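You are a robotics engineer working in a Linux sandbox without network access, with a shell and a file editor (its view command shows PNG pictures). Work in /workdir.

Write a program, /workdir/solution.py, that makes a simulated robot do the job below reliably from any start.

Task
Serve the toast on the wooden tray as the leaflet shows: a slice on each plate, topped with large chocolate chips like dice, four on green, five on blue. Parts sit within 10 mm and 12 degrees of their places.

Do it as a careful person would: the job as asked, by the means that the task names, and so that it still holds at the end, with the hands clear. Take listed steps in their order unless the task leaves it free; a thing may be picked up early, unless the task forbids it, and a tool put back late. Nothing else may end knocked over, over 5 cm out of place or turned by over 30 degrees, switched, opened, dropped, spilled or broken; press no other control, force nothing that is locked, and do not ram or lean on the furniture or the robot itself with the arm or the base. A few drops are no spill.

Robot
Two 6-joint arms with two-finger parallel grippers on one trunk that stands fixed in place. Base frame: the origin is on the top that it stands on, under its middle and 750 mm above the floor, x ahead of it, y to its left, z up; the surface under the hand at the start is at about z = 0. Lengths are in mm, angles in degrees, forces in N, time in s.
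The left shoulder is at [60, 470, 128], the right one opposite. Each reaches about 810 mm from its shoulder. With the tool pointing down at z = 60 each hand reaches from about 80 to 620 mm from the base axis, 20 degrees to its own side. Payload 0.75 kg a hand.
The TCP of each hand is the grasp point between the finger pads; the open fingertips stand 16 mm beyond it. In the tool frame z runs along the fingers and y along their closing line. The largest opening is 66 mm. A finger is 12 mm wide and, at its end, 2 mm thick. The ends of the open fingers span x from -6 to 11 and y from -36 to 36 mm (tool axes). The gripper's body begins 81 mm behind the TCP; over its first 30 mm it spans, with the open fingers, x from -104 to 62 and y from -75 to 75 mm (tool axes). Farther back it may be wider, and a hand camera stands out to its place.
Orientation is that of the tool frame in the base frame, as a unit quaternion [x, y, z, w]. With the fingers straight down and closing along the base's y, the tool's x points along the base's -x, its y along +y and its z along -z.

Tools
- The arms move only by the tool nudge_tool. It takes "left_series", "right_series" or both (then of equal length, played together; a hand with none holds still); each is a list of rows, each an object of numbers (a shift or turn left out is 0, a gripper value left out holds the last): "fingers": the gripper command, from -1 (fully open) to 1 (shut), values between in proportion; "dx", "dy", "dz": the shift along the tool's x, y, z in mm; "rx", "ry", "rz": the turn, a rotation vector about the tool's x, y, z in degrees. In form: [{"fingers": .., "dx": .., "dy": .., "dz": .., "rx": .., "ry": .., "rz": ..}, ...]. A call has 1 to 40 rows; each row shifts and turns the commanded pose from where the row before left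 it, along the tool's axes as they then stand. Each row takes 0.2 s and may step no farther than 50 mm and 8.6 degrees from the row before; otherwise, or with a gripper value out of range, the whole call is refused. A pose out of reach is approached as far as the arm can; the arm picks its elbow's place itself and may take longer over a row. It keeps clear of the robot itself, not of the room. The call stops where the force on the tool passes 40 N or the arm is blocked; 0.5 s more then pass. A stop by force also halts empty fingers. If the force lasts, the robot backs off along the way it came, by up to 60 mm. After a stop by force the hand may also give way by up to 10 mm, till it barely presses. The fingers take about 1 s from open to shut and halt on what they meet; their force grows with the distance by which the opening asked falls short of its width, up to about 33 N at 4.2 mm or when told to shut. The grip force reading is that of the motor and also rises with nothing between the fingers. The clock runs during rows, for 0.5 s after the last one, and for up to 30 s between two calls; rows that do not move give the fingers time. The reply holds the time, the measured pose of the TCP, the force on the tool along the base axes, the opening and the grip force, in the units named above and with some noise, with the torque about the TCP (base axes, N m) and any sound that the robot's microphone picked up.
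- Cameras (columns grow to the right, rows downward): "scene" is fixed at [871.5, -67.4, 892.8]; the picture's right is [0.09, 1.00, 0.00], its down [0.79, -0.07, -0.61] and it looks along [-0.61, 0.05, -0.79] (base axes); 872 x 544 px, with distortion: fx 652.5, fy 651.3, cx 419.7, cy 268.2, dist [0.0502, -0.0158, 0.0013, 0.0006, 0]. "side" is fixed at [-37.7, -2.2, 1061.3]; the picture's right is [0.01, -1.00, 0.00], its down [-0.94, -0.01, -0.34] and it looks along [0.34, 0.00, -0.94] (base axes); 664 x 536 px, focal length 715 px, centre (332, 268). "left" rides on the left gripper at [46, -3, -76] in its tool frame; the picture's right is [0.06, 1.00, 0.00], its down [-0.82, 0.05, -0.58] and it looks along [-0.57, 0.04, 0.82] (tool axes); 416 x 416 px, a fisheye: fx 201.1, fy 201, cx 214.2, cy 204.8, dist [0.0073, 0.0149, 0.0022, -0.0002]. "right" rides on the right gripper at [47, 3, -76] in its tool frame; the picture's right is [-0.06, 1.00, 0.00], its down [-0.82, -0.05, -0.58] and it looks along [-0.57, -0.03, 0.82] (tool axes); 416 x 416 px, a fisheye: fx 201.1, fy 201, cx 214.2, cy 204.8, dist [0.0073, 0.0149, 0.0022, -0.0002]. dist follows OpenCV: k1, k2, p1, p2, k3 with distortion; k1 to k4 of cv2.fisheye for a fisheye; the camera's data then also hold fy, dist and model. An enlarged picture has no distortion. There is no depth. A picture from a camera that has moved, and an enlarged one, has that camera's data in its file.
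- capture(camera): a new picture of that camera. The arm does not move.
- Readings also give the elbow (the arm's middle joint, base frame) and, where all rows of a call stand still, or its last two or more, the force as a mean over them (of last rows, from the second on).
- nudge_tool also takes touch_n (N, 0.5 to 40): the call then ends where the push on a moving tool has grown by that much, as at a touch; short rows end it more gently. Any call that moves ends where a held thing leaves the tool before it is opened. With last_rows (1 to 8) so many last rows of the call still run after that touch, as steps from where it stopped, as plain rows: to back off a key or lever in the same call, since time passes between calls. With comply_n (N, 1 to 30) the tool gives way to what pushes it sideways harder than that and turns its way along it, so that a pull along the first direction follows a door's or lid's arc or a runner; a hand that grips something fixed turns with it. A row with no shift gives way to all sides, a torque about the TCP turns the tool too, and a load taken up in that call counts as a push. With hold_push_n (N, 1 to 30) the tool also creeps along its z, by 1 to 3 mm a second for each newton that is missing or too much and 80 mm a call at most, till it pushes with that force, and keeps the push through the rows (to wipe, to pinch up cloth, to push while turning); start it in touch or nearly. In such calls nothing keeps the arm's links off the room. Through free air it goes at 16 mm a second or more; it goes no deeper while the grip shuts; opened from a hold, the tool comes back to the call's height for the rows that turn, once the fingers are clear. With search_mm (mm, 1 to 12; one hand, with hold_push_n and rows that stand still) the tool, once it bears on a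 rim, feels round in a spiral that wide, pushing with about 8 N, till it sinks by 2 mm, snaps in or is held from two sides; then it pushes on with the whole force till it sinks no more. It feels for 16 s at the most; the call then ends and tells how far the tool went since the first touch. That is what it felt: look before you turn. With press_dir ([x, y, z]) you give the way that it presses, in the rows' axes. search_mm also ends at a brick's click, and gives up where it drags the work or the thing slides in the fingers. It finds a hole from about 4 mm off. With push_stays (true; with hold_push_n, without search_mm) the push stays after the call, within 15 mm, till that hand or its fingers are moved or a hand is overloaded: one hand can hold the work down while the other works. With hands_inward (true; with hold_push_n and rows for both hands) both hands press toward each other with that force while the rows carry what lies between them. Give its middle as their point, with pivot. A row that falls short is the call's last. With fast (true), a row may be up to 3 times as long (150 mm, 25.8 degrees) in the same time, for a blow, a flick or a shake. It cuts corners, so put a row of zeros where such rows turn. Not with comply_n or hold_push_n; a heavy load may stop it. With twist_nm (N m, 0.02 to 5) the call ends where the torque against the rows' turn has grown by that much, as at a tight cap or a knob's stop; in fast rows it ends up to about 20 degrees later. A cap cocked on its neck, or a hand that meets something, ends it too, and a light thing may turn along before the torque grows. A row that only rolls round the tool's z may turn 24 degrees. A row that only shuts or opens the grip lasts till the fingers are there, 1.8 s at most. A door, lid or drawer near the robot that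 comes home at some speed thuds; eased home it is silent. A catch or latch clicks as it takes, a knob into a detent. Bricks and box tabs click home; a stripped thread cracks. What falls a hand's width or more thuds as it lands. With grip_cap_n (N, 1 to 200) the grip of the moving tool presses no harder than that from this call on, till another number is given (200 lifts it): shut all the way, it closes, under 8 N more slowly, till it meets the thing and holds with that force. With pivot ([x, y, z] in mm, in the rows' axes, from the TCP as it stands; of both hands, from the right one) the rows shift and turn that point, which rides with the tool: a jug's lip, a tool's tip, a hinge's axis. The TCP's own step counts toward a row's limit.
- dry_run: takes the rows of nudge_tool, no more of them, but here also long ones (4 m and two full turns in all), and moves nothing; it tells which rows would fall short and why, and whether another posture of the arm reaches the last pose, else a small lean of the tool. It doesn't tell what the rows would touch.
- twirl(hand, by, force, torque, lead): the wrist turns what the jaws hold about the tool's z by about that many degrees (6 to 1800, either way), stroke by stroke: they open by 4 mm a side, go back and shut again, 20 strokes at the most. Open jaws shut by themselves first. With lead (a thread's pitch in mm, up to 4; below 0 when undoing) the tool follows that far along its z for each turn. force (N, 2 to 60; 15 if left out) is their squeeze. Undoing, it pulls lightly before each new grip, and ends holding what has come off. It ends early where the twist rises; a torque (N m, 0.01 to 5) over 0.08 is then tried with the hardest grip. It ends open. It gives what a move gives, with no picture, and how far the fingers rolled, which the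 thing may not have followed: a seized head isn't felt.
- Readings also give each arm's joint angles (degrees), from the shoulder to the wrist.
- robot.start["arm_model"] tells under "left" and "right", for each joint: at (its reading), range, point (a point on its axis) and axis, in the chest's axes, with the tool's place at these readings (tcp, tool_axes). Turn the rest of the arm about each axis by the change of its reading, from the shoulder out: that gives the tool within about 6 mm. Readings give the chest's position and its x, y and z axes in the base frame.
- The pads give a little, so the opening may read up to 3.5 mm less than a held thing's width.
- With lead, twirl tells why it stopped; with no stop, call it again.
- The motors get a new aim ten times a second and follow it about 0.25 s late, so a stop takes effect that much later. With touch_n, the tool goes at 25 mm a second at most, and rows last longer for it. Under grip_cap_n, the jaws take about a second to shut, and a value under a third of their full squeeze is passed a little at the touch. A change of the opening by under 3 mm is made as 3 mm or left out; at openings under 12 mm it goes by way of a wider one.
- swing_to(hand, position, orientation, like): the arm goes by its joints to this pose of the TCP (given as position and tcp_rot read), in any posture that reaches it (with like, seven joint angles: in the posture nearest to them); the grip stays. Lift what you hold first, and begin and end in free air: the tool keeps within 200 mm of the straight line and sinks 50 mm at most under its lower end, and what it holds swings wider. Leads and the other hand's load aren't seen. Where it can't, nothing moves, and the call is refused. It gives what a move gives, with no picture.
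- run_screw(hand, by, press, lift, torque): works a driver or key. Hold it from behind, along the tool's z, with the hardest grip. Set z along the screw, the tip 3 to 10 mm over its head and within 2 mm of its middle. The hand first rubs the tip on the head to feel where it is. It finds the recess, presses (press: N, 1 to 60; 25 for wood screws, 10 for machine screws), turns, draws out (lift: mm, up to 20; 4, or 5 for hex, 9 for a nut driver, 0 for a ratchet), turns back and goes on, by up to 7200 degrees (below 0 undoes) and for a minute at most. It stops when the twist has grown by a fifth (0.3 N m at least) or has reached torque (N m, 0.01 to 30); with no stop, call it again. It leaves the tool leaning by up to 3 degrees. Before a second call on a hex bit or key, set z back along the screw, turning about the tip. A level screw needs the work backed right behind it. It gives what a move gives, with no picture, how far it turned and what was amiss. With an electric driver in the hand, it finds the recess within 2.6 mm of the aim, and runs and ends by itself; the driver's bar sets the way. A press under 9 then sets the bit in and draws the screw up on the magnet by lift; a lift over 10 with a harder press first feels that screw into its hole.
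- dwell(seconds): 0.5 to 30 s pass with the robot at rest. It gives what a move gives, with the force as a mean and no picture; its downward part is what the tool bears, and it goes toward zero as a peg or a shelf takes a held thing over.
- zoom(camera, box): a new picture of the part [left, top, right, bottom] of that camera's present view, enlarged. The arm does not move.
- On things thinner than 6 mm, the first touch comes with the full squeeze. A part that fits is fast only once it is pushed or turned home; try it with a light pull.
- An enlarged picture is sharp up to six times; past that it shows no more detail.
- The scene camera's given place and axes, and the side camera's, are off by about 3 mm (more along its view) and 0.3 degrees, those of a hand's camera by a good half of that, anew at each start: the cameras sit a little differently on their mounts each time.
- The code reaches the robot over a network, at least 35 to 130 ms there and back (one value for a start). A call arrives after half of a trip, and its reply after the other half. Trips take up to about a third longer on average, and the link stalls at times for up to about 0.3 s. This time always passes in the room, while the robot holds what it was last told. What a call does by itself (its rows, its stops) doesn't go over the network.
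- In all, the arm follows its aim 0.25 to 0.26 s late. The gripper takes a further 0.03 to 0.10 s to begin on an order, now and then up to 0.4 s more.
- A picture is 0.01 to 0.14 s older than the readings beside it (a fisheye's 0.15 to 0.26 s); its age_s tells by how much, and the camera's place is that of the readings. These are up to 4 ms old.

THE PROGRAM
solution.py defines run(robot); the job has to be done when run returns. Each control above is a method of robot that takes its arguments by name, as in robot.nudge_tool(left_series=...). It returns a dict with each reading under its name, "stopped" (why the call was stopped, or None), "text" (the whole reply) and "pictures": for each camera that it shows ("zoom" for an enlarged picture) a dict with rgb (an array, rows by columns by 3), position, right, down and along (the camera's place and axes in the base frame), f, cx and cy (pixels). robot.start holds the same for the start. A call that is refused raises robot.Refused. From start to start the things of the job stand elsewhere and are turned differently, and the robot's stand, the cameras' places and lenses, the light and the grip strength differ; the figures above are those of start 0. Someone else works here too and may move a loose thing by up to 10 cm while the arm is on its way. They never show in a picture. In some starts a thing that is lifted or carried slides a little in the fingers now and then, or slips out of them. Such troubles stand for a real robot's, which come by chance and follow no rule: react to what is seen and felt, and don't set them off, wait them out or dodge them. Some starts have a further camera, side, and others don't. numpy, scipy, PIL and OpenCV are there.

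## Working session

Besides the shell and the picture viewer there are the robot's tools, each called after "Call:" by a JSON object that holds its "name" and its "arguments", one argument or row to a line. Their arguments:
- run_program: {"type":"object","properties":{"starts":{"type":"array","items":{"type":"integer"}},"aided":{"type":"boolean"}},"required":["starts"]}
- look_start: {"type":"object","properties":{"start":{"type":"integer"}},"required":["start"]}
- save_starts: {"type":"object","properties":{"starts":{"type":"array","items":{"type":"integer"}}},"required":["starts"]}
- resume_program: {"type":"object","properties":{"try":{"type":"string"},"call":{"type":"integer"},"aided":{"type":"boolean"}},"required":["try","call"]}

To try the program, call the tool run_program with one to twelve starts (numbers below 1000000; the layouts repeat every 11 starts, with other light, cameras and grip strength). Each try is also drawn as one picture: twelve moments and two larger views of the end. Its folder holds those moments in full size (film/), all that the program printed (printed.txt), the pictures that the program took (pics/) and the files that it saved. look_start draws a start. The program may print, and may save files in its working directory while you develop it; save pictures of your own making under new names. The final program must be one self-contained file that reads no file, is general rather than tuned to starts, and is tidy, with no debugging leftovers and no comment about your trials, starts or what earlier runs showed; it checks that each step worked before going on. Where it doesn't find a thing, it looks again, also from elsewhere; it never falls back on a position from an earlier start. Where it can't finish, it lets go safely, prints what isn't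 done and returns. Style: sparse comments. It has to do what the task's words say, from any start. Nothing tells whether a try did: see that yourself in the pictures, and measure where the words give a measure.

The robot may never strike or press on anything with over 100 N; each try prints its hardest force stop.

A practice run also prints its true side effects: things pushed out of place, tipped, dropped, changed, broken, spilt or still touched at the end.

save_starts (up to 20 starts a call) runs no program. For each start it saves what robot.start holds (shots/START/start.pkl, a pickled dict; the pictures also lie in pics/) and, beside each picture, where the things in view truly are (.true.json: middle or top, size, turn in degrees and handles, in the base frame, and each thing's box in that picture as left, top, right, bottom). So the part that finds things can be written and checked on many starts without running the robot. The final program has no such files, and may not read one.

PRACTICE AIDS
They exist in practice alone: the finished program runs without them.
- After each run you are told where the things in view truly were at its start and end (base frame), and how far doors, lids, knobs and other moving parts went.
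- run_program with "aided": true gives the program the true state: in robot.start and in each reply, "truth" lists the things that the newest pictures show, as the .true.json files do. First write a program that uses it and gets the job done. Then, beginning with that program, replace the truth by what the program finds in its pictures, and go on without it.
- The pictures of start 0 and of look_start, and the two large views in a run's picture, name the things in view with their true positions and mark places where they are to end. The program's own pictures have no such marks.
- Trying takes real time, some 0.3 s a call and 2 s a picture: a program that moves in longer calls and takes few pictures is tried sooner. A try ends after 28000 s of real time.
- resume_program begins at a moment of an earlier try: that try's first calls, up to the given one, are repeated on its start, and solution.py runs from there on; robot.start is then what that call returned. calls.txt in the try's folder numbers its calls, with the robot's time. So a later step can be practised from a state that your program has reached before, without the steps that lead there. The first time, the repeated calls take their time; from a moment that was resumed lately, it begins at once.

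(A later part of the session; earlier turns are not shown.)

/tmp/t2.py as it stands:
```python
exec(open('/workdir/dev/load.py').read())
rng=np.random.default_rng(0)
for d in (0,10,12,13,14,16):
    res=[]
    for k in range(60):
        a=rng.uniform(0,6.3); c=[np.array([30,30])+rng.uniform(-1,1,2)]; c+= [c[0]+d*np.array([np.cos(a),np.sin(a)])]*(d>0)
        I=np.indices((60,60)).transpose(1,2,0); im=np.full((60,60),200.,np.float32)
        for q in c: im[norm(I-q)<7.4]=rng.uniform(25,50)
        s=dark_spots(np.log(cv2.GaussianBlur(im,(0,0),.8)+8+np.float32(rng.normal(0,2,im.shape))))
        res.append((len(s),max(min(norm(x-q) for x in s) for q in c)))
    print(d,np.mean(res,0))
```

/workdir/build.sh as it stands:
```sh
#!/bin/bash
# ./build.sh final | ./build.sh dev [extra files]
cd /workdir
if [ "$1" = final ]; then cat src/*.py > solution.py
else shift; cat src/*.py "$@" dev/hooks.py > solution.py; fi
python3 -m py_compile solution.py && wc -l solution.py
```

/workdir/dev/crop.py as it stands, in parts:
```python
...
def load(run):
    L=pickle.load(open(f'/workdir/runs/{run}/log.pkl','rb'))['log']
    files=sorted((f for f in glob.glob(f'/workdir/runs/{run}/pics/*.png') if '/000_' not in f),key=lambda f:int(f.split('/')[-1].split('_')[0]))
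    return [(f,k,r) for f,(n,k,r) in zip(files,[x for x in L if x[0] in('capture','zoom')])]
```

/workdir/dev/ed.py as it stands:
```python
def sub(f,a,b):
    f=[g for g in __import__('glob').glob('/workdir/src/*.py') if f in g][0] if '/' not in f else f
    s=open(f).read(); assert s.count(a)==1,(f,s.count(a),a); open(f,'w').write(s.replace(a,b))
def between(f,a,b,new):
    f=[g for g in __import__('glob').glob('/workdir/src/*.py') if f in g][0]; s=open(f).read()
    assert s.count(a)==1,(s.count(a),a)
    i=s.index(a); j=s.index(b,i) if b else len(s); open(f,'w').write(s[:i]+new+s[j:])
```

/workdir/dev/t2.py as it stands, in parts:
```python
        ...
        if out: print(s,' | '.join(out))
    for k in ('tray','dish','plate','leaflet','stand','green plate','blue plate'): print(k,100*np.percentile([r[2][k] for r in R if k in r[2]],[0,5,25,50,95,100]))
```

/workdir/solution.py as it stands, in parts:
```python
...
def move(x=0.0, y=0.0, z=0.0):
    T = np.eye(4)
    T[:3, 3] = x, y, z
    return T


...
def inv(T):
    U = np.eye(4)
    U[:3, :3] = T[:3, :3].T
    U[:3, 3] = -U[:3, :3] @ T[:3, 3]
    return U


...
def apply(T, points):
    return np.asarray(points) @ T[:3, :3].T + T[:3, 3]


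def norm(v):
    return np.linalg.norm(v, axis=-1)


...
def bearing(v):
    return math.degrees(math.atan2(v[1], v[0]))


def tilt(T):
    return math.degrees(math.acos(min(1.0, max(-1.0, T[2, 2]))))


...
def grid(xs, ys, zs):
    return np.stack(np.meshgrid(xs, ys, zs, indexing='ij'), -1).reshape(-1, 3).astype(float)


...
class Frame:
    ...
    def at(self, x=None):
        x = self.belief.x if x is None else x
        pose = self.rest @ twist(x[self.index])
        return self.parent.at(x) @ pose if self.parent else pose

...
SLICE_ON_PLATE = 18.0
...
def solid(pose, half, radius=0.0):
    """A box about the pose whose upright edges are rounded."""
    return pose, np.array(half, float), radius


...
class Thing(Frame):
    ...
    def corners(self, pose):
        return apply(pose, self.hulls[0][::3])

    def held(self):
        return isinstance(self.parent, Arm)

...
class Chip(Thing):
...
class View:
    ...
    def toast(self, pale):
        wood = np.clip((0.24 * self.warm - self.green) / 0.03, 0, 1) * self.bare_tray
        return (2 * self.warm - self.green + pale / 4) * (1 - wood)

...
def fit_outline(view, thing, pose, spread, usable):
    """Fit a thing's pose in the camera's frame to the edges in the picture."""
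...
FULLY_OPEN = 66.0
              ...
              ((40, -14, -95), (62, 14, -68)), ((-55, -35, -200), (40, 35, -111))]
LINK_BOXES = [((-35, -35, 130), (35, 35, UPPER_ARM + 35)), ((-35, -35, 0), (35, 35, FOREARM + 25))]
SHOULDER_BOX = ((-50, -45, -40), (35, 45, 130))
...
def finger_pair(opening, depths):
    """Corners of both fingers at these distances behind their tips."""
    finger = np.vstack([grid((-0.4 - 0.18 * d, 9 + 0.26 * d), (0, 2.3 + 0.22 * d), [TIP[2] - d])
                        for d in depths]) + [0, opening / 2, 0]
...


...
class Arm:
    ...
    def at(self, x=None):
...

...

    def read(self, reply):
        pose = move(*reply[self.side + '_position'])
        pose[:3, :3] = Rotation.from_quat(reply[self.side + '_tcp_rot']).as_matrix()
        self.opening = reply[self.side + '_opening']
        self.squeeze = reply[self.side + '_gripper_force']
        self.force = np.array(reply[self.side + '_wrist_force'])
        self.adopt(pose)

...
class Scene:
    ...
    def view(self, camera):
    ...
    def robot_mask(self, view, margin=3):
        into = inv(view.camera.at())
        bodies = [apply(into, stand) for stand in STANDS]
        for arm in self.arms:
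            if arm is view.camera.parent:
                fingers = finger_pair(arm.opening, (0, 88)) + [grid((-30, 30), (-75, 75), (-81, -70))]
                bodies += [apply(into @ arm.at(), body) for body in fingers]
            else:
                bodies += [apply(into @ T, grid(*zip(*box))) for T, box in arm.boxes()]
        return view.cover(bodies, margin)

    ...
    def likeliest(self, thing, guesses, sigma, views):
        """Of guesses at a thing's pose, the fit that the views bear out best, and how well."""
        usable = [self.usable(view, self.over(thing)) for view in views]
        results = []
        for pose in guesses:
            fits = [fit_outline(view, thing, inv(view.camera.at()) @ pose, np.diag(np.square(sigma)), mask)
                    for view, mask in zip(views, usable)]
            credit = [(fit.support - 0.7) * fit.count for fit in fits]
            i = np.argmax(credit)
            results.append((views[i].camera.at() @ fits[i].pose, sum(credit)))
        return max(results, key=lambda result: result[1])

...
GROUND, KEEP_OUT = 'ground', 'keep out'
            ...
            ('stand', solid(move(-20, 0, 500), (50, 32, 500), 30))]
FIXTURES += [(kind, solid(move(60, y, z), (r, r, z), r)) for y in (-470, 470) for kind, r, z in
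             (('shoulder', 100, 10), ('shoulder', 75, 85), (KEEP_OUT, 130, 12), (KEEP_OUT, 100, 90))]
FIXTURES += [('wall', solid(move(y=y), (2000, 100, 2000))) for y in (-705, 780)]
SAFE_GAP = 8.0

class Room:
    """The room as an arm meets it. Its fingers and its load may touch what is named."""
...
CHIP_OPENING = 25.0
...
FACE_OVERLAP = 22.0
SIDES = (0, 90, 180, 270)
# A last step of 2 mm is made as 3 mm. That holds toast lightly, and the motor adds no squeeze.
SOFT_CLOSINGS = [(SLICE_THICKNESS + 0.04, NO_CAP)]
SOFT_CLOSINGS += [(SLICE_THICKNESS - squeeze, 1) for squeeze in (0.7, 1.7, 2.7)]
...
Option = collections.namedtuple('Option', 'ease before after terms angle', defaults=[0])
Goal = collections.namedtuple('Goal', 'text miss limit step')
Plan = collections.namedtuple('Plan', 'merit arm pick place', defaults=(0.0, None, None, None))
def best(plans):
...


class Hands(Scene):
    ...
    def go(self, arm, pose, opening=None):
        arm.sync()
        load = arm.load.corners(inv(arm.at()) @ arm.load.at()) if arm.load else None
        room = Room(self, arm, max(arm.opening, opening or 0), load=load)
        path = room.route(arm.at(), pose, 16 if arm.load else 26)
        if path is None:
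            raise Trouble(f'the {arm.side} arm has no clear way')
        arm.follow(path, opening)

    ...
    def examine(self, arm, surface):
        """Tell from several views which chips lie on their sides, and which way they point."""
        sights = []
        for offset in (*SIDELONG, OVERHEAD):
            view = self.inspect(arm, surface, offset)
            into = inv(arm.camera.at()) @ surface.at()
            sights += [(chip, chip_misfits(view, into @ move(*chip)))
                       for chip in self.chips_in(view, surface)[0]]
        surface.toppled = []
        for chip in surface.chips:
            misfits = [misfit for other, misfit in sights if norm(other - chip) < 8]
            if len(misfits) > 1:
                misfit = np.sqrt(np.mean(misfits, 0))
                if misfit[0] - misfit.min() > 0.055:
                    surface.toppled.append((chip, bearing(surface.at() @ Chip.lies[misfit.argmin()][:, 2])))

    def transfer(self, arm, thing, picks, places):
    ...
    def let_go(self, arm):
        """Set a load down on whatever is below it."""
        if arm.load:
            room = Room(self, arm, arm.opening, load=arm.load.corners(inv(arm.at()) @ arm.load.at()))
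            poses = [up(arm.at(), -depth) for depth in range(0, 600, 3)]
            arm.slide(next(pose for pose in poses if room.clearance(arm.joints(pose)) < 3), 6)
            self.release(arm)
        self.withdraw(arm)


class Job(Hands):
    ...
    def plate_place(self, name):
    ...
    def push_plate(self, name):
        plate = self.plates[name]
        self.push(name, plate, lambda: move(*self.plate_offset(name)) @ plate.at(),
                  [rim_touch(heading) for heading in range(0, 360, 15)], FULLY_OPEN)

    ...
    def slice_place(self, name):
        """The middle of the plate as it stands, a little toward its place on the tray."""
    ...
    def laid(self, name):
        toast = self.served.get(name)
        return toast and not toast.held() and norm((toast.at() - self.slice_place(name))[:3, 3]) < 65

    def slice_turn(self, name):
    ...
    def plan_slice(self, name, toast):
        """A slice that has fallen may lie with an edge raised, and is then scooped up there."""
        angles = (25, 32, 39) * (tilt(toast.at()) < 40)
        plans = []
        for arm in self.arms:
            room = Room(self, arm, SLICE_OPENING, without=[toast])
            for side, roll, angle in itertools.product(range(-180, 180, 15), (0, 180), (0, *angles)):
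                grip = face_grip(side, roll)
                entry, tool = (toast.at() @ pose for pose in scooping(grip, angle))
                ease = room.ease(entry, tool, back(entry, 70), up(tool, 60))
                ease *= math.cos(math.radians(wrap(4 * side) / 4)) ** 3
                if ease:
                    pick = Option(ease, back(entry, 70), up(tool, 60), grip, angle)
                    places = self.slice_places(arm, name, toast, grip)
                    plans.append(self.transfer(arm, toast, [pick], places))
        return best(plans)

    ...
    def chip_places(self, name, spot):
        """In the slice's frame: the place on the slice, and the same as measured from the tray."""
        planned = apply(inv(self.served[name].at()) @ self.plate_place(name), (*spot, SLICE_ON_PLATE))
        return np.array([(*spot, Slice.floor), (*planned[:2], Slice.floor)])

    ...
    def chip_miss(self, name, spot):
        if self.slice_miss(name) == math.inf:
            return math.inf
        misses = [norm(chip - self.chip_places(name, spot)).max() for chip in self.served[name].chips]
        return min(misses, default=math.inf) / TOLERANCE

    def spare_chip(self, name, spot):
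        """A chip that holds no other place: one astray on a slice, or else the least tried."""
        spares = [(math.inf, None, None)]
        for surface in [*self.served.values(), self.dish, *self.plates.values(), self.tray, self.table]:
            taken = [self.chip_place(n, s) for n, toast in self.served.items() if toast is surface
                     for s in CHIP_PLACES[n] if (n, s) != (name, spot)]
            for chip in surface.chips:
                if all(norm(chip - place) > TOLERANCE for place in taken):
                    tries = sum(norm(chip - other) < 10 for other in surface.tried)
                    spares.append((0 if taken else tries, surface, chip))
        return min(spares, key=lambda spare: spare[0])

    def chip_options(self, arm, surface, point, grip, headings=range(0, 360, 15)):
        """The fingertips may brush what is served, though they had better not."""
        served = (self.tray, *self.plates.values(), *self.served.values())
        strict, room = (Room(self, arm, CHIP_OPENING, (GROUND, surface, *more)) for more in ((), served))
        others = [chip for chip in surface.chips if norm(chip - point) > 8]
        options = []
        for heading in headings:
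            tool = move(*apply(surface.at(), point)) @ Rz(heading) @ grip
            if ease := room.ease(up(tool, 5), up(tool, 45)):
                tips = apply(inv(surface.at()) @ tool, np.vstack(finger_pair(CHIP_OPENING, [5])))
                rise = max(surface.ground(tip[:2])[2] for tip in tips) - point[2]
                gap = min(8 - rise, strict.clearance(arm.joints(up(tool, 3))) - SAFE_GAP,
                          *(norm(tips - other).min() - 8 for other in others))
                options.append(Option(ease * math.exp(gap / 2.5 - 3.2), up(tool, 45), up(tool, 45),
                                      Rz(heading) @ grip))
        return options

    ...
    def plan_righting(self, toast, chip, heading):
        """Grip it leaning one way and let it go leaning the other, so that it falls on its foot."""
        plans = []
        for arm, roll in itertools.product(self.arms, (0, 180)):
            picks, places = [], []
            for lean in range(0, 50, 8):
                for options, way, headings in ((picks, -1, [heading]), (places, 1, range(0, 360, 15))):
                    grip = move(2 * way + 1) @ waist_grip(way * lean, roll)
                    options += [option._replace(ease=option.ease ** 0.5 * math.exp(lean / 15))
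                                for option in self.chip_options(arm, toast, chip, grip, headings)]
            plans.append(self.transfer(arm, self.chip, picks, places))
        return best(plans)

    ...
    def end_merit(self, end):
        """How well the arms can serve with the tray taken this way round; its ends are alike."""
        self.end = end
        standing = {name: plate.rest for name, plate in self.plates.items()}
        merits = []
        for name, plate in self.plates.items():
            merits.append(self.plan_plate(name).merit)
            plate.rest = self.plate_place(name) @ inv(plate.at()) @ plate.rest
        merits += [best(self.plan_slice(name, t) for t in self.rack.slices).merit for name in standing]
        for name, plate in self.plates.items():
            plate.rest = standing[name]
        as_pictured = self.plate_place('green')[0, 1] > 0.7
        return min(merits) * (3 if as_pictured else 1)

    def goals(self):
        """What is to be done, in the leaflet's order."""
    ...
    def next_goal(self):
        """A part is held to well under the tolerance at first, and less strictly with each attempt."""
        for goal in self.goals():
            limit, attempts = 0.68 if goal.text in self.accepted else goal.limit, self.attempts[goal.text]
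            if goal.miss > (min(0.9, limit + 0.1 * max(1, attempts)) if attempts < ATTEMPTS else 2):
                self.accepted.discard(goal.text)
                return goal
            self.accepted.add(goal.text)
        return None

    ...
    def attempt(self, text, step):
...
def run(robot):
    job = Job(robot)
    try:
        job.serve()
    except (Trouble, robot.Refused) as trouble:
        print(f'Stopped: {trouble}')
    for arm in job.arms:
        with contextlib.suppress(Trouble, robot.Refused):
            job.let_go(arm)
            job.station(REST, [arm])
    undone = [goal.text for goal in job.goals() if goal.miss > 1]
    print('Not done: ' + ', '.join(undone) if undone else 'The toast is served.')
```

```bash
cd /workdir && python3 - <<'E'
exec(open('/workdir/dev/ed.py').read())
sub('50_',"""                fingers = finger_pair(arm.opening, (0, 88)) + [grid((-30, 30), (-75, 75), (-81, -70))]
                bodies += [apply(into @ arm.at(), body) for body in fingers]
""","""                hand = finger_pair(arm.opening, (0, 88)) + [PALM]
                bodies += [apply(into @ arm.at(), body) for body in hand]
""")
sub('40_',"LINK_BOXES = [","PALM = grid((-30, 30), (-75, 75), (-81, -70))\nLINK_BOXES = [")
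sub('50_',"""        results = []
        for pose in guesses:
            fits = [fit_outline(view, thing, inv(view.camera.at()) @ pose, np.diag(np.square(sigma)), mask)
""","""        spread, results = np.diag(np.square(sigma)), []
        for pose in guesses:
            fits = [fit_outline(view, thing, inv(view.camera.at()) @ pose, spread, mask)
""")
sub('60_',"""FIXTURES += [(kind, solid(move(60, y, z), (r, r, z), r)) for y in (-470, 470) for kind, r, z in
             (('shoulder', 100, 10), ('shoulder', 75, 85), (KEEP_OUT, 130, 12), (KEEP_OUT, 100, 90))]
""","""FIXTURES += [(kind, solid(move(60, y, z), (r, r, z), r)) for y in (-470, 470)
             for kind, r, z in (('shoulder', 100, 10), ('shoulder', 75, 85),
                                (KEEP_OUT, 130, 12), (KEEP_OUT, 100, 90))]
""")
sub('70_',"""                    surface.toppled.append((chip, bearing(surface.at() @ Chip.lies[misfit.argmin()][:, 2])))
""","""                    lie = surface.at() @ Chip.lies[misfit.argmin()]
                    surface.toppled.append((chip, bearing(lie[:, 2])))
""")
sub('70_',"""        load = arm.load.corners(inv(arm.at()) @ arm.load.at()) if arm.load else None
        room = Room(self, arm, max(arm.opening, opening or 0), load=load)
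""","""        room = Room(self, arm, max(arm.opening, opening or 0), load=arm.load_corners())
""")
sub('70_',"load=arm.load.corners(inv(arm.at()) @ arm.load.at()))","load=arm.load_corners())")
sub('40_',"""    def read(self, reply):
""","""    def load_corners(self):
        return self.load.corners(inv(self.at()) @ self.load.at()) if self.load else None

    def read(self, reply):
""")
sub('70_',"""        return toast and not toast.held() and norm((toast.at() - self.slice_place(name))[:3, 3]) < 65
""","""        if not toast or toast.held():
            return False
        return norm((toast.at() - self.slice_place(name))[:3, 3]) < 65
""")
sub('70_',"""        angles = (25, 32, 39) * (tilt(toast.at()) < 40)
""","""        angles = (0, 25, 32, 39) if tilt(toast.at()) < 40 else (0,)
""")
sub('70_',"(0, 180), (0, *angles)):","(0, 180), angles):")
sub('70_',"""        planned = apply(inv(self.served[name].at()) @ self.plate_place(name), (*spot, SLICE_ON_PLATE))
""","""        into = inv(self.served[name].at()) @ self.plate_place(name)
        planned = apply(into, (*spot, SLICE_ON_PLATE))
""")
sub('70_',"""        misses = [norm(chip - self.chip_places(name, spot)).max() for chip in self.served[name].chips]
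""","""        places = self.chip_places(name, spot)
        misses = [norm(chip - places).max() for chip in self.served[name].chips]
""")
sub('70_',"""        for surface in [*self.served.values(), self.dish, *self.plates.values(), self.tray, self.table]:
""","""        surfaces = *self.served.values(), self.dish, *self.plates.values(), self.tray, self.table
        for surface in surfaces:
""")
sub('70_',"""        strict, room = (Room(self, arm, CHIP_OPENING, (GROUND, surface, *more)) for more in ((), served))
""","""        strict = Room(self, arm, CHIP_OPENING, (GROUND, surface))
        room = Room(self, arm, CHIP_OPENING, (GROUND, surface, *served))
""")
sub('70_',"""            picks, places = [], []
            for lean in range(0, 50, 8):
                for options, way, headings in ((picks, -1, [heading]), (places, 1, range(0, 360, 15))):
""","""            picks, places = [], []
            for lean in range(0, 50, 8):
                for options, way, headings in ((picks, -1, [heading]), (places, 1, ALL_ROUND)):
""")
sub('70_',"headings=range(0, 360, 15)):","headings=ALL_ROUND):")
sub('70_',"for heading in range(0, 360, 15)], FULLY_OPEN)","for heading in ALL_ROUND], FULLY_OPEN)")
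sub('65_',"SIDES = (0, 90, 180, 270)\n","SIDES = (0, 90, 180, 270)\nALL_ROUND = range(0, 360, 15)\n")
sub('70_',"""        merits += [best(self.plan_slice(name, t) for t in self.rack.slices).merit for name in standing]
        for name, plate in self.plates.items():
""","""        for name in self.plates:
            merits.append(best(self.plan_slice(name, toast) for toast in self.rack.slices).merit)
        for name, plate in self.plates.items():
""")
sub('70_','''        """A part is held to well under the tolerance at first, and less strictly with each attempt."""
        for goal in self.goals():
            limit, attempts = 0.68 if goal.text in self.accepted else goal.limit, self.attempts[goal.text]
''','''        """A part is held to well under the tolerance at first, less strictly with each attempt."""
        for goal in self.goals():
            limit = 0.68 if goal.text in self.accepted else goal.limit
            attempts = self.attempts[goal.text]
''')
sub('70_',"Goal = collections.namedtuple(","# Miss and limit are shares of the tolerance.\nGoal = collections.namedtuple(")
sub('70_',"""    except (Trouble, robot.Refused) as trouble:
        print(f'Stopped: {trouble}')
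""","""    except Exception as trouble:  # Whatever it is, the hands have to let go safely.
        print(f'Stopped: {trouble}')
""")
E
./build.sh final; awk 'length>100' solution.py; sed -i "s/^    for k in ('tray'/    print('hue gap',sorted(round(100*(r[2]['green plate']-r[2]['blue plate'])) for r in R if 'green plate' in r[2] and 'blue plate' in r[2])[:12])\n    for k in ('tray'/" dev/t2.py; cat dev/load.py | head -20; timeout 560 python3 dev/t2.py 0-19,100-199 2>&1 | tail -30 | cut -c1-200
```

```text
2089 solution.py
import glob,pickle,json,sys,time
for _f in sorted(glob.glob('/workdir/'+__import__('os').environ.get('SRC','src')+'/*.py')): exec(compile(open(_f).read(),_f,'exec'))
np.set_printoptions(precision=1, suppress=True, linewidth=220)
time.sleep=lambda s:None
def truth(s):
    th={}
    for f in glob.glob(f'/workdir/shots/{s}/pics/*.true.json'):
        for t in json.load(open(f))['things']: th[(t['name'],tuple(t['centre']))]=t
    return list(th.values())
class Shot:
    Refused=Exception
    def __init__(s,n): s.start=pickle.load(open(f'/workdir/shots/{n}/start.pkl','rb'))
    def capture(s,camera): return s.start
def overlay(scene,view,k=1,mask=True):
    im=np.ascontiguousarray(view.lens['rgb']).copy()
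    im=cv2.resize(im,None,fx=k,fy=k,interpolation=cv2.INTER_CUBIC)
    into=inv(view.camera.at())
    for t in scene.things:
        if t.known:
            for h in t.shapes():
1 leaflet:1 s0.52 [ 8. -2.] -1
17 blue plate:1 s0.96 [  1. -10.] 0
100 leaflet:1 s0.82 [-8.  3.] 8
107 green plate:0 s0.43 [2. 2.] 0
114 wooden tray:1 s0.51 [-1.  6.] -0
124 wooden toast stand:0 s0.27 [-6. -4.] -10
129 blue plate:1 s0.48 [ 3. -8.] 0
130 wooden tray:0 s0.45 [ -2. -19.] 2
132 wooden tray:0 s0.27 [0. 3.] -2 | green plate:1 s0.52 [-3. -1.] 0 | blue plate:0 s0.15 [ 4. -4.] 0
138 wooden toast stand:0 s0.77 [ 8. -7.] -26
143 green plate:0 s0.37 [-2.  0.] 0
155 leaflet:1 s0.84 [-8. -2.] 8
168 wooden tray:0 s0.42 [-10. -10.] -4 | wooden toast stand:0 s0.92 [ -71. -319.] 26
174 blue plate:1 s0.51 [ 1. -8.] 0
184 green plate:0 s0.38 [ 2. -3.] 0
187 green plate:0 s0.28 [3. 0.] 0
188 leaflet:1 s0.84 [-8.  3.] 8
189 blue plate:1 s0.91 [13. -3.] 0
hue gap [7, 7, 8, 9, 9, 9, 9, 9, 9, 10, 10, 10]
tray [27.1 69.8 81.9 88.8 94.2 96.9]
dish [64.8 70.8 82.3 88.6 93.9 94.7]
plate [15.2 51.2 84.  88.9 96.7 97.4]
leaflet [51.8 68.6 82.1 84.1 92.5 95.5]
stand [27.4 64.3 85.4 93.3 98.8 99.4]
green plate [ 4.9  7.4  9.6 11.1 13.9 14.8]
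blue plate [-7.5 -5.5 -3.7 -2.7 -0.4  5.4]
```

```bash
cd /workdir && cp solution.py sol_065.py; ls runs/059_start77; ls runs/059_start77/film | head -30 | tr '\n' ' '; grep -c "truth\|pickle\|open(" solution.py
```

```text
calls.txt
film
film.png
pics
printed.txt
solution.py
00_0s.png 01_39s.png 02_77s.png 03_111s.png 04_156s.png 05_209s.png 06_259s.png 07_345s.png 08_480s.png 09_628s.png 10_696s.png 11_793s.png 0
```

Call:
{"name": "run_program", "arguments": {
  "starts": [211,212,213,214,215,216,217,218,219,220,221]
}}

```text
start 211: the program ran to its end; ended at 839 s after 458 calls; force stops 0; side effects: none; picture: runs/065_start211/film.png
truly, at the start (base frame, mm): wooden tray middle [287.0, 28.0, 9.0], turned 177.0 degrees; green plate middle [172.0, 271.0, 10.0], turned -28.0 degrees; toast slice middle [374.0, 240.0, 67.0], turned -90.0 degrees; large chocolate chip middle [486.0, -421.0, 10.0], turned -115.0 degrees; large chocolate chip middle [526.0, -413.0, 10.0], turned -68.0 degrees; large chocolate chip middle [544.0, -376.0, 10.0], turned -21.0 degrees; large chocolate chip middle [527.0, -339.0, 10.0], turned 26.0 degrees; blue plate middle [150.0, -197.0, 10.0], turned 11.0 degrees; toast slice middle [426.0, 239.0, 67.0], turned -90.0 degrees; large chocolate chip middle [487.0, -329.0, 10.0], turned 73.0 degrees; large chocolate chip middle [455.0, -354.0, 10.0], turned 120.0 degrees; large chocolate chip middle [454.0, -395.0, 10.0], turned 167.0 degrees; large chocolate chip middle [504.0, -390.0, 10.0], turned -146.0 degrees; large chocolate chip middle [489.0, -360.0, 10.0], turned -99.0 degrees; wooden toast stand middle [400.0, 239.0, 28.0], turned -90.0 degrees; wide yellow dish middle [497.0, -375.0, 16.0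], turned -115.0 degrees
truly, at the end (base frame, mm): wooden tray middle [287.0, 28.0, 9.0], turned 177.0 degrees; green plate middle [206.0, 31.0, 15.0], turned -52.0 degrees; toast slice middle [208.0, 30.0, 23.0], turned 175.0 degrees; large chocolate chip middle [392.0, -1.0, 34.0], turned -39.0 degrees; large chocolate chip middle [232.0, 54.0, 35.0], turned -1.0 degrees; large chocolate chip middle [181.0, 5.0, 35.0], turned 55.0 degrees; large chocolate chip middle [229.0, 2.0, 36.0], turned 88.0 degrees; blue plate middle [368.0, 22.0, 15.0], turned -2.0 degrees; toast slice middle [368.0, 32.0, 23.0], turned -3.0 degrees; large chocolate chip middle [369.0, 30.0, 35.0], turned 114.0 degrees; large chocolate chip middle [394.0, 55.0, 35.0], turned -150.0 degrees; large chocolate chip middle [338.0, 1.0, 34.0], turned -134.0 degrees; large chocolate chip middle [185.0, 60.0, 34.0], turned -72.0 degrees; large chocolate chip middle [345.0, 57.0, 36.0], turned -26.0 degrees; wide yellow dish middle [499.0, -370.0, 16.0], turned -115.0 degrees; wooden toast stand middle [400.0, 239.0, 28.0], turned -90.0 degrees
blue plate on the tray: the blue plate has moved; looking again
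The toast is served.

start 212: the program ran to its end; ended at 789 s after 447 calls; force stops 0; side effects: none; picture: runs/065_start212/film.png
truly, at the start (base frame, mm): wooden tray middle [260.0, -45.0, 9.0], turned 4.0 degrees; green plate middle [208.0, 301.0, 10.0], turned -27.0 degrees; toast slice middle [404.0, 253.0, 67.0], turned -122.0 degrees; large chocolate chip middle [477.0, -319.0, 10.0], turned -102.0 degrees; large chocolate chip middle [514.0, -302.0, 10.0], turned -55.0 degrees; large chocolate chip middle [524.0, -262.0, 10.0], turned -8.0 degrees; large chocolate chip middle [499.0, -229.0, 10.0], turned 39.0 degrees; blue plate middle [278.0, -294.0, 10.0], turned -94.0 degrees; toast slice middle [448.0, 225.0, 67.0], turned -122.0 degrees; large chocolate chip middle [459.0, -229.0, 10.0], turned 86.0 degrees; large chocolate chip middle [432.0, -260.0, 10.0], turned 133.0 degrees; large chocolate chip middle [441.0, -300.0, 10.0], turned 180.0 degrees; large chocolate chip middle [488.0, -284.0, 10.0], turned -133.0 degrees; large chocolate chip middle [467.0, -258.0, 10.0], turned -86.0 degrees; wooden toast stand middle [426.0, 239.0, 28.0], turned -122.0 degrees; wide yellow dish middle [478.0, -271.0, 16.0], turned -102.0 degrees
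truly, at the end (base frame, mm): wooden tray middle [260.0, -45.0, 9.0], turned 4.0 degrees; green plate middle [180.0, -54.0, 15.0], turned -12.0 degrees; toast slice middle [178.0, -47.0, 23.0], turned -178.0 degrees; large chocolate chip middle [201.0, -24.0, 35.0], turned -42.0 degrees; large chocolate chip middle [205.0, -76.0, 35.0], turned 5.0 degrees; large chocolate chip middle [342.0, -38.0, 35.0], turned 21.0 degrees; large chocolate chip middle [316.0, -12.0, 35.0], turned 69.0 degrees; blue plate middle [340.0, -40.0, 15.0], turned -69.0 degrees; toast slice middle [340.0, -31.0, 23.0], turned -175.0 degrees; large chocolate chip middle [363.0, -9.0, 35.0], turned 103.0 degrees; large chocolate chip middle [367.0, -62.0, 34.0], turned 149.0 degrees; large chocolate chip middle [155.0, -26.0, 35.0], turned -136.0 degrees; large chocolate chip middle [155.0, -79.0, 35.0], turned -74.0 degrees; large chocolate chip middle [319.0, -69.0, 34.0], turned -71.0 degrees; wooden toast stand middle [426.0, 239.0, 28.0], turned -122.0 degrees; wide yellow dish middle [478.0, -271.0, 16.0], turned -102.0 degrees
The toast is served.

start 213: the program ran to its end; ended at 808 s after 448 calls; force stops 0; side effects: none; picture: runs/065_start213/film.png
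truly, at the start (base frame, mm): wooden tray middle [273.0, -42.0, 9.0], turned -170.0 degrees; green plate middle [206.0, 325.0, 10.0], turned -108.0 degrees; toast slice middle [399.0, 173.0, 67.0], turned -104.0 degrees; large chocolate chip middle [471.0, -366.0, 10.0], turned -84.0 degrees; large chocolate chip middle [501.0, -338.0, 10.0], turned -37.0 degrees; large chocolate chip middle [498.0, -297.0, 10.0], turned 10.0 degrees; large chocolate chip middle [464.0, -274.0, 10.0], turned 57.0 degrees; blue plate middle [242.0, -360.0, 10.0], turned -67.0 degrees; toast slice middle [450.0, 161.0, 67.0], turned -104.0 degrees; large chocolate chip middle [425.0, -286.0, 10.0], turned 104.0 degrees; large chocolate chip middle [410.0, -324.0, 10.0], turned 151.0 degrees; large chocolate chip middle [431.0, -360.0, 10.0], turned -162.0 degrees; large chocolate chip middle [471.0, -330.0, 10.0], turned -115.0 degrees; large chocolate chip middle [442.0, -312.0, 10.0], turned -68.0 degrees; wide yellow dish middle [457.0, -321.0, 16.0], turned -84.0 degrees; wooden toast stand middle [424.0, 167.0, 28.0], turned -104.0 degrees
truly, at the end (base frame, mm): wooden tray middle [273.0, -40.0, 9.0], turned -171.0 degrees; green plate middle [194.0, -53.0, 15.0], turned -96.0 degrees; toast slice middle [192.0, -46.0, 23.0], turned -171.0 degrees; large chocolate chip middle [332.0, -57.0, 35.0], turned -37.0 degrees; large chocolate chip middle [325.0, -3.0, 35.0], turned -8.0 degrees; large chocolate chip middle [380.0, -51.0, 34.0], turned 40.0 degrees; large chocolate chip middle [166.0, -29.0, 35.0], turned 94.0 degrees; blue plate middle [355.0, -28.0, 15.0], turned -79.0 degrees; toast slice middle [351.0, -22.0, 23.0], turned -172.0 degrees; large chocolate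 chip middle [212.0, -20.0, 35.0], turned 150.0 degrees; large chocolate chip middle [372.0, 4.0, 35.0], turned -134.0 degrees; large chocolate chip middle [351.0, -25.0, 35.0], turned -118.0 degrees; large chocolate chip middle [221.0, -74.0, 35.0], turned -71.0 degrees; large chocolate chip middle [173.0, -83.0, 35.0], turned -4.0 degrees; wide yellow dish middle [458.0, -320.0, 16.0], turned -84.0 degrees; wooden toast stand middle [424.0, 167.0, 28.0], turned -104.0 degrees
chip 1 on blue: the fingers missed the chip; looking again
The toast is served.

start 214: the program ran to its end; ended at 797 s after 446 calls; force stops 0; side effects: none; picture: runs/065_start214/film.png
truly, at the start (base frame, mm): wooden tray middle [269.0, 9.0, 9.0], turned -15.0 degrees; green plate middle [179.0, 287.0, 10.0], turned -48.0 degrees; toast slice middle [413.0, 270.0, 67.0], turned -106.0 degrees; large chocolate chip middle [448.0, -435.0, 10.0], turned -90.0 degrees; large chocolate chip middle [481.0, -411.0, 10.0], turned -43.0 degrees; large chocolate chip middle [482.0, -370.0, 10.0], turned 4.0 degrees; large chocolate chip middle [451.0, -344.0, 10.0], turned 51.0 degrees; blue plate middle [166.0, -261.0, 10.0], turned 12.0 degrees; toast slice middle [463.0, 256.0, 67.0], turned -106.0 degrees; large chocolate chip middle [411.0, -351.0, 10.0], turned 98.0 degrees; large chocolate chip middle [392.0, -387.0, 10.0], turned 145.0 degrees; large chocolate chip middle [408.0, -424.0, 10.0], turned -168.0 degrees; large chocolate chip middle [452.0, -400.0, 10.0], turned -121.0 degrees; large chocolate chip middle [425.0, -379.0, 10.0], turned -74.0 degrees; wooden toast stand middle [438.0, 263.0, 28.0], turned -106.0 degrees; wide yellow dish middle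 [439.0, -389.0, 16.0], turned -90.0 degrees
truly, at the end (base frame, mm): wooden tray middle [269.0, 8.0, 9.0], turned -15.0 degrees; green plate middle [194.0, 27.0, 15.0], turned -46.0 degrees; toast slice middle [193.0, 36.0, 23.0], turned 166.0 degrees; large chocolate chip middle [350.0, -11.0, 35.0], turned -32.0 degrees; large chocolate chip middle [208.0, -3.0, 34.0], turned 16.0 degrees; large chocolate chip middle [362.0, -43.0, 35.0], turned 48.0 degrees; large chocolate chip middle [317.0, -29.0, 35.0], turned 96.0 degrees; blue plate middle [348.0, -14.0, 15.0], turned -15.0 degrees; toast slice middle [349.0, -8.0, 23.0], turned -18.0 degrees; large chocolate chip middle [175.0, 64.0, 36.0], turned 143.0 degrees; large chocolate chip middle [379.0, 9.0, 35.0], turned -125.0 degrees; large chocolate chip middle [333.0, 21.0, 35.0], turned -139.0 degrees; large chocolate chip middle [159.0, 11.0, 35.0], turned -44.0 degrees; large chocolate chip middle [220.0, 51.0, 35.0], turned 1.0 degrees; wide yellow dish middle [430.0, -389.0, 16.0], turned -91.0 degrees; wooden toast stand middle [438.0, 263.0, 28.0], turned -106.0 degrees
The toast is served.

start 215: the program ran to its end; ended at 753 s after 422 calls; force stops 0; side effects: none; picture: runs/065_start215/film.png
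truly, at the start (base frame, mm): wooden tray middle [274.0, -12.0, 9.0], turned 1.0 degrees; green plate middle [163.0, 277.0, 10.0], turned 115.0 degrees; toast slice middle [431.0, 204.0, 67.0], turned -94.0 degrees; large chocolate chip middle [498.0, -424.0, 10.0], turned -79.0 degrees; large chocolate chip middle [526.0, -394.0, 10.0], turned -32.0 degrees; large chocolate chip middle [519.0, -353.0, 10.0], turned 15.0 degrees; large chocolate chip middle [484.0, -333.0, 10.0], turned 62.0 degrees; blue plate middle [263.0, -298.0, 10.0], turned -131.0 degrees; toast slice middle [483.0, 200.0, 67.0], turned -94.0 degrees; large chocolate chip middle [446.0, -348.0, 10.0], turned 109.0 degrees; large chocolate chip middle [434.0, -387.0, 10.0], turned 156.0 degrees; large chocolate chip middle [457.0, -421.0, 10.0], turned -157.0 degrees; large chocolate chip middle [495.0, -388.0, 10.0], turned -110.0 degrees; large chocolate chip middle [465.0, -372.0, 10.0], turned -63.0 degrees; wide yellow dish middle [481.0, -380.0, 16.0], turned -79.0 degrees; wooden toast stand middle [457.0, 202.0, 28.0], turned -94.0 degrees
truly, at the end (base frame, mm): wooden tray middle [274.0, -12.0, 9.0], turned 1.0 degrees; green plate middle [192.0, -16.0, 15.0], turned 136.0 degrees; toast slice middle [192.0, -9.0, 23.0], turned -178.0 degrees; large chocolate chip middle [378.0, -36.0, 34.0], turned -18.0 degrees; large chocolate chip middle [217.0, -40.0, 35.0], turned 40.0 degrees; large chocolate chip middle [350.0, -11.0, 35.0], turned 43.0 degrees; large chocolate chip middle [327.0, 16.0, 35.0], turned 79.0 degrees; blue plate middle [353.0, -11.0, 15.0], turned -120.0 degrees; toast slice middle [350.0, -6.0, 23.0], turned -178.0 degrees; large chocolate chip middle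 [168.0, 15.0, 35.0], turned 154.0 degrees; large chocolate chip middle [378.0, 19.0, 35.0], turned -113.0 degrees; large chocolate chip middle [328.0, -37.0, 35.0], turned -98.0 degrees; large chocolate chip middle [170.0, -41.0, 35.0], turned -49.0 degrees; large chocolate chip middle [216.0, 16.0, 35.0], turned -3.0 degrees; wide yellow dish middle [479.0, -380.0, 16.0], turned -79.0 degrees; wooden toast stand middle [457.0, 202.0, 28.0], turned -94.0 degrees
The toast is served.

start 216: the program ran to its end; ended at 721 s after 430 calls; force stops 0; side effects: none; picture: runs/065_start216/film.png
truly, at the start (base frame, mm): wooden tray middle [286.0, 20.0, 9.0], turned 174.0 degrees; green plate middle [214.0, 306.0, 10.0], turned 174.0 degrees; toast slice middle [377.0, 262.0, 67.0], turned -84.0 degrees; large chocolate chip middle [458.0, -332.0, 10.0], turned -89.0 degrees; large chocolate chip middle [490.0, -307.0, 10.0], turned -42.0 degrees; large chocolate chip middle [491.0, -266.0, 10.0], turned 5.0 degrees; large chocolate chip middle [459.0, -240.0, 10.0], turned 52.0 degrees; blue plate middle [147.0, -254.0, 10.0], turned 90.0 degrees; toast slice middle [428.0, 268.0, 67.0], turned -84.0 degrees; large chocolate chip middle [419.0, -249.0, 10.0], turned 99.0 degrees; large chocolate chip middle [401.0, -286.0, 10.0], turned 146.0 degrees; large chocolate chip middle [418.0, -323.0, 10.0], turned -167.0 degrees; large chocolate chip middle [461.0, -296.0, 10.0], turned -120.0 degrees; large chocolate chip middle [434.0, -276.0, 10.0], turned -73.0 degrees; wide yellow dish middle [448.0, -286.0, 16.0], turned -89.0 degrees; leaflet middle [617.0, 80.0, 133.0], turned -89.0 degrees
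truly, at the end (base frame, mm): wooden tray middle [286.0, 20.0, 9.0], turned 173.0 degrees; green plate middle [205.0, 28.0, 15.0], turned 167.0 degrees; toast slice middle [366.0, 15.0, 23.0], turned -4.0 degrees; large chocolate chip middle [340.0, -14.0, 35.0], turned -41.0 degrees; large chocolate chip middle [345.0, 40.0, 35.0], turned 10.0 degrees; large chocolate chip middle [369.0, 12.0, 35.0], turned 34.0 degrees; large chocolate chip middle [227.0, 2.0, 35.0], turned 96.0 degrees; blue plate middle [365.0, 8.0, 15.0], turned 60.0 degrees; toast slice middle [205.0, 35.0, 23.0], turned 177.0 degrees; large chocolate chip middle [177.0, 6.0, 35.0], turned 145.0 degrees; large chocolate chip middle [182.0, 60.0, 35.0], turned -166.0 degrees; large chocolate chip middle [387.0, -19.0, 35.0], turned -102.0 degrees; large chocolate chip middle [393.0, 39.0, 35.0], turned -118.0 degrees; large chocolate chip middle [230.0, 56.0, 35.0], turned -12.0 degrees; wooden toast stand middle [401.0, 265.0, 28.0], turned -84.0 degrees; wide yellow dish middle [448.0, -284.0, 16.0], turned -88.0 degrees
The toast is served.

start 217: the program ran to its end; ended at 738 s after 416 calls; force stops 0; side effects: none; picture: runs/065_start217/film.png
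truly, at the start (base frame, mm): wooden tray middle [245.0, 0.0, 9.0], turned -90.0 degrees; green plate middle [18.0, 178.0, 10.0], turned -17.0 degrees; toast slice middle [334.0, 283.0, 67.0], turned -94.0 degrees; large chocolate chip middle [378.0, -335.0, 10.0], turned -81.0 degrees; large chocolate chip middle [407.0, -305.0, 10.0], turned -34.0 degrees; large chocolate chip middle [402.0, -265.0, 10.0], turned 13.0 degrees; large chocolate chip middle [367.0, -244.0, 10.0], turned 60.0 degrees; blue plate middle [123.0, -274.0, 10.0], turned 179.0 degrees; toast slice middle [386.0, 280.0, 67.0], turned -94.0 degrees; large chocolate chip middle [329.0, -257.0, 10.0], turned 107.0 degrees; large chocolate chip middle [316.0, -296.0, 10.0], turned 154.0 degrees; large chocolate chip middle [338.0, -330.0, 10.0], turned -159.0 degrees; large chocolate chip middle [377.0, -299.0, 10.0], turned -112.0 degrees; large chocolate chip middle [347.0, -282.0, 10.0], turned -65.0 degrees; wide yellow dish middle [362.0, -290.0, 16.0], turned -81.0 degrees; wooden toast stand middle [360.0, 281.0, 28.0], turned -94.0 degrees
truly, at the end (base frame, mm): wooden tray middle [243.0, -1.0, 9.0], turned -90.0 degrees; green plate middle [239.0, 81.0, 15.0], turned -48.0 degrees; toast slice middle [249.0, 81.0, 23.0], turned -93.0 degrees; large chocolate chip middle [275.0, 104.0, 36.0], turned -95.0 degrees; large chocolate chip middle [222.0, 107.0, 34.0], turned 89.0 degrees; large chocolate chip middle [220.0, 56.0, 34.0], turned 56.0 degrees; large chocolate chip middle [246.0, -79.0, 35.0], turned 95.0 degrees; blue plate middle [242.0, -82.0, 15.0], turned -120.0 degrees; toast slice middle [249.0, -79.0, 23.0], turned -89.0 degrees; large chocolate chip middle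 [274.0, -56.0, 35.0], turned 136.0 degrees; large chocolate chip middle [218.0, -59.0, 35.0], turned -178.0 degrees; large chocolate chip middle [219.0, -107.0, 34.0], turned -114.0 degrees; large chocolate chip middle [271.0, 55.0, 35.0], turned -52.0 degrees; large chocolate chip middle [273.0, -105.0, 35.0], turned -33.0 degrees; wide yellow dish middle [350.0, -296.0, 16.0], turned -81.0 degrees; wooden toast stand middle [360.0, 281.0, 28.0], turned -94.0 degrees
The toast is served.

start 218: the program ran to its end; ended at 745 s after 426 calls; force stops 0; side effects: none; picture: runs/065_start218/film.png
truly, at the start (base frame, mm): wooden tray middle [242.0, 9.0, 9.0], turned 90.0 degrees; green plate middle [222.0, 350.0, 10.0], turned -117.0 degrees; toast slice middle [372.0, 300.0, 67.0], turned -85.0 degrees; large chocolate chip middle [403.0, -388.0, 10.0], turned -70.0 degrees; large chocolate chip middle [426.0, -354.0, 10.0], turned -23.0 degrees; large chocolate chip middle [413.0, -315.0, 10.0], turned 24.0 degrees; large chocolate chip middle [375.0, -301.0, 10.0], turned 71.0 degrees; blue plate middle [62.0, -269.0, 10.0], turned 97.0 degrees; toast slice middle [424.0, 304.0, 67.0], turned -85.0 degrees; large chocolate chip middle [340.0, -322.0, 10.0], turned 118.0 degrees; large chocolate chip middle [334.0, -362.0, 10.0], turned 165.0 degrees; large chocolate chip middle [362.0, -392.0, 10.0], turned -148.0 degrees; large chocolate chip middle [395.0, -353.0, 10.0], turned -101.0 degrees; large chocolate chip middle [363.0, -343.0, 10.0], turned -54.0 degrees; leaflet middle [574.0, 20.0, 133.0], turned -90.0 degrees; wide yellow dish middle [379.0, -348.0, 16.0], turned -70.0 degrees
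truly, at the end (base frame, mm): wooden tray middle [242.0, 9.0, 9.0], turned 90.0 degrees; green plate middle [239.0, 90.0, 15.0], turned 164.0 degrees; toast slice middle [245.0, -71.0, 23.0], turned -88.0 degrees; large chocolate chip middle [271.0, -96.0, 35.0], turned -24.0 degrees; large chocolate chip middle [243.0, -72.0, 35.0], turned 22.0 degrees; large chocolate chip middle [270.0, -48.0, 34.0], turned 68.0 degrees; large chocolate chip middle [271.0, 115.0, 36.0], turned -169.0 degrees; blue plate middle [242.0, -70.0, 15.0], turned 65.0 degrees; toast slice middle [246.0, 96.0, 23.0], turned -90.0 degrees; large chocolate chip middle [268.0, 68.0, 34.0], turned -150.0 degrees; large chocolate chip middle [217.0, -97.0, 35.0], turned -149.0 degrees; large chocolate chip middle [214.0, -49.0, 35.0], turned -89.0 degrees; large chocolate chip middle [214.0, 70.0, 34.0], turned -41.0 degrees; large chocolate chip middle [217.0, 118.0, 35.0], turned 50.0 degrees; wide yellow dish middle [380.0, -347.0, 16.0], turned -71.0 degrees; wooden toast stand middle [398.0, 302.0, 28.0], turned -85.0 degrees
The toast is served.

start 219: the program ran to its end; ended at 792 s after 415 calls; force stops 0; side effects: none; picture: runs/065_start219/film.png
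truly, at the start (base frame, mm): wooden tray middle [266.0, -14.0, 9.0], turned 21.0 degrees; green plate middle [173.0, 266.0, 10.0], turned -68.0 degrees; toast slice middle [408.0, 273.0, 67.0], turned -107.0 degrees; large chocolate chip middle [487.0, -388.0, 10.0], turned -119.0 degrees; large chocolate chip middle [527.0, -382.0, 10.0], turned -72.0 degrees; large chocolate chip middle [548.0, -347.0, 10.0], turned -25.0 degrees; large chocolate chip middle [534.0, -309.0, 10.0], turned 22.0 degrees; blue plate middle [243.0, -429.0, 10.0], turned -146.0 degrees; toast slice middle [458.0, 258.0, 67.0], turned -107.0 degrees; large chocolate chip middle [495.0, -296.0, 10.0], turned 69.0 degrees; large chocolate chip middle [461.0, -319.0, 10.0], turned 116.0 degrees; large chocolate chip middle [457.0, -360.0, 10.0], turned 163.0 degrees; large chocolate chip middle [507.0, -359.0, 10.0], turned -150.0 degrees; large chocolate chip middle [494.0, -328.0, 10.0], turned -103.0 degrees; wooden toast stand middle [433.0, 266.0, 28.0], turned -107.0 degrees; wide yellow dish middle [501.0, -343.0, 16.0], turned -119.0 degrees
truly, at the end (base frame, mm): wooden tray middle [266.0, -14.0, 9.0], turned 21.0 degrees; green plate middle [341.0, 15.0, 15.0], turned -76.0 degrees; toast slice middle [343.0, 13.0, 23.0], turned 25.0 degrees; large chocolate chip middle [199.0, -9.0, 35.0], turned -58.0 degrees; large chocolate chip middle [220.0, -60.0, 34.0], turned -10.0 degrees; large chocolate chip middle [187.0, -42.0, 35.0], turned 34.0 degrees; large chocolate chip middle [307.0, 30.0, 35.0], turned 82.0 degrees; blue plate middle [190.0, -40.0, 15.0], turned 86.0 degrees; toast slice middle [188.0, -43.0, 23.0], turned -163.0 degrees; large chocolate chip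 middle [352.0, 51.0, 35.0], turned 128.0 degrees; large chocolate chip middle [375.0, -2.0, 35.0], turned 132.0 degrees; large chocolate chip middle [157.0, -25.0, 35.0], turned -137.0 degrees; large chocolate chip middle [173.0, -77.0, 35.0], turned -94.0 degrees; large chocolate chip middle [330.0, -21.0, 35.0], turned -72.0 degrees; wide yellow dish middle [501.0, -343.0, 16.0], turned -119.0 degrees; wooden toast stand middle [433.0, 266.0, 28.0], turned -107.0 degrees
The toast is served.

start 220: the program ran to its end; ended at 737 s after 404 calls; force stops 0; side effects: none; picture: runs/065_start220/film.png
truly, at the start (base frame, mm): wooden tray middle [255.0, 17.0, 9.0], turned 22.0 degrees; green plate middle [122.0, 290.0, 10.0], turned 72.0 degrees; toast slice middle [349.0, 329.0, 67.0], turned -109.0 degrees; large chocolate chip middle [478.0, -306.0, 10.0], turned -107.0 degrees; large chocolate chip middle [516.0, -292.0, 10.0], turned -60.0 degrees; large chocolate chip middle [529.0, -254.0, 10.0], turned -13.0 degrees; large chocolate chip middle [507.0, -219.0, 10.0], turned 34.0 degrees; blue plate middle [201.0, -276.0, 10.0], turned 52.0 degrees; toast slice middle [398.0, 312.0, 67.0], turned -109.0 degrees; large chocolate chip middle [466.0, -215.0, 10.0], turned 81.0 degrees; large chocolate chip middle [438.0, -244.0, 10.0], turned 128.0 degrees; large chocolate chip middle [443.0, -285.0, 10.0], turned 175.0 degrees; large chocolate chip middle [492.0, -273.0, 10.0], turned -138.0 degrees; large chocolate chip middle [472.0, -246.0, 10.0], turned -91.0 degrees; wide yellow dish middle [482.0, -259.0, 16.0], turned -107.0 degrees; leaflet middle [569.0, 83.0, 133.0], turned -91.0 degrees
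truly, at the end (base frame, mm): wooden tray middle [255.0, 17.0, 9.0], turned 22.0 degrees; green plate middle [331.0, 45.0, 15.0], turned 59.0 degrees; toast slice middle [185.0, -15.0, 23.0], turned -161.0 degrees; large chocolate chip middle [169.0, -48.0, 35.0], turned -47.0 degrees; large chocolate chip middle [367.0, 32.0, 35.0], turned -14.0 degrees; large chocolate chip middle [195.0, 20.0, 35.0], turned 25.0 degrees; large chocolate chip middle [152.0, 2.0, 35.0], turned 91.0 degrees; blue plate middle [185.0, -13.0, 15.0], turned 64.0 degrees; toast slice middle [337.0, 46.0, 23.0], turned 30.0 degrees; large chocolate chip middle [301.0, 63.0, 35.0], turned 110.0 degrees; large chocolate chip middle [182.0, -12.0, 35.0], turned 171.0 degrees; large chocolate chip middle [213.0, -30.0, 35.0], turned -142.0 degrees; large chocolate chip middle [322.0, 9.0, 34.0], turned -107.0 degrees; large chocolate chip middle [343.0, 80.0, 36.0], turned -8.0 degrees; wooden toast stand middle [373.0, 320.0, 28.0], turned -109.0 degrees; wide yellow dish middle [486.0, -253.0, 16.0], turned -108.0 degrees
The toast is served.

start 221: the program ran to its end; ended at 744 s after 394 calls; force stops 0; side effects: none; picture: runs/065_start221/film.png
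truly, at the start (base frame, mm): wooden tray middle [281.0, 12.0, 9.0], turned 83.0 degrees; green plate middle [158.0, 305.0, 10.0], turned 86.0 degrees; toast slice middle [351.0, 328.0, 67.0], turned -94.0 degrees; large chocolate chip middle [567.0, -281.0, 10.0], turned -52.0 degrees; large chocolate chip middle [578.0, -242.0, 10.0], turned -5.0 degrees; large chocolate chip middle [553.0, -209.0, 10.0], turned 42.0 degrees; large chocolate chip middle [512.0, -208.0, 10.0], turned 89.0 degrees; blue plate middle [148.0, -307.0, 10.0], turned -19.0 degrees; toast slice middle [403.0, 325.0, 67.0], turned -94.0 degrees; large chocolate chip middle [486.0, -239.0, 10.0], turned 136.0 degrees; large chocolate chip middle [494.0, -279.0, 10.0], turned -177.0 degrees; large chocolate chip middle [530.0, -298.0, 10.0], turned -130.0 degrees; large chocolate chip middle [548.0, -251.0, 10.0], turned -83.0 degrees; large chocolate chip middle [514.0, -251.0, 10.0], turned -36.0 degrees; leaflet middle [569.0, 142.0, 133.0], turned -92.0 degrees; wide yellow dish middle [531.0, -251.0, 16.0], turned -52.0 degrees
truly, at the end (base frame, mm): wooden tray middle [281.0, 12.0, 9.0], turned 83.0 degrees; green plate middle [283.0, 93.0, 15.0], turned -92.0 degrees; toast slice middle [278.0, -71.0, 23.0], turned -96.0 degrees; large chocolate chip middle [244.0, -93.0, 35.0], turned -20.0 degrees; large chocolate chip middle [302.0, -51.0, 35.0], turned 27.0 degrees; large chocolate chip middle [297.0, -97.0, 35.0], turned 59.0 degrees; large chocolate chip middle [247.0, -44.0, 35.0], turned 121.0 degrees; blue plate middle [271.0, -71.0, 15.0], turned 144.0 degrees; toast slice middle [287.0, 91.0, 23.0], turned -102.0 degrees; large chocolate chip middle [309.0,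 66.0, 35.0], turned 179.0 degrees; large chocolate chip middle [265.0, 122.0, 35.0], turned -90.0 degrees; large chocolate chip middle [255.0, 74.0, 35.0], turned -86.0 degrees; large chocolate chip middle [272.0, -73.0, 35.0], turned -51.0 degrees; large chocolate chip middle [315.0, 110.0, 35.0], turned 39.0 degrees; wooden toast stand middle [376.0, 326.0, 28.0], turned -93.0 degrees; wide yellow dish middle [533.0, -246.0, 16.0], turned -51.0 degrees
The toast is served.
```

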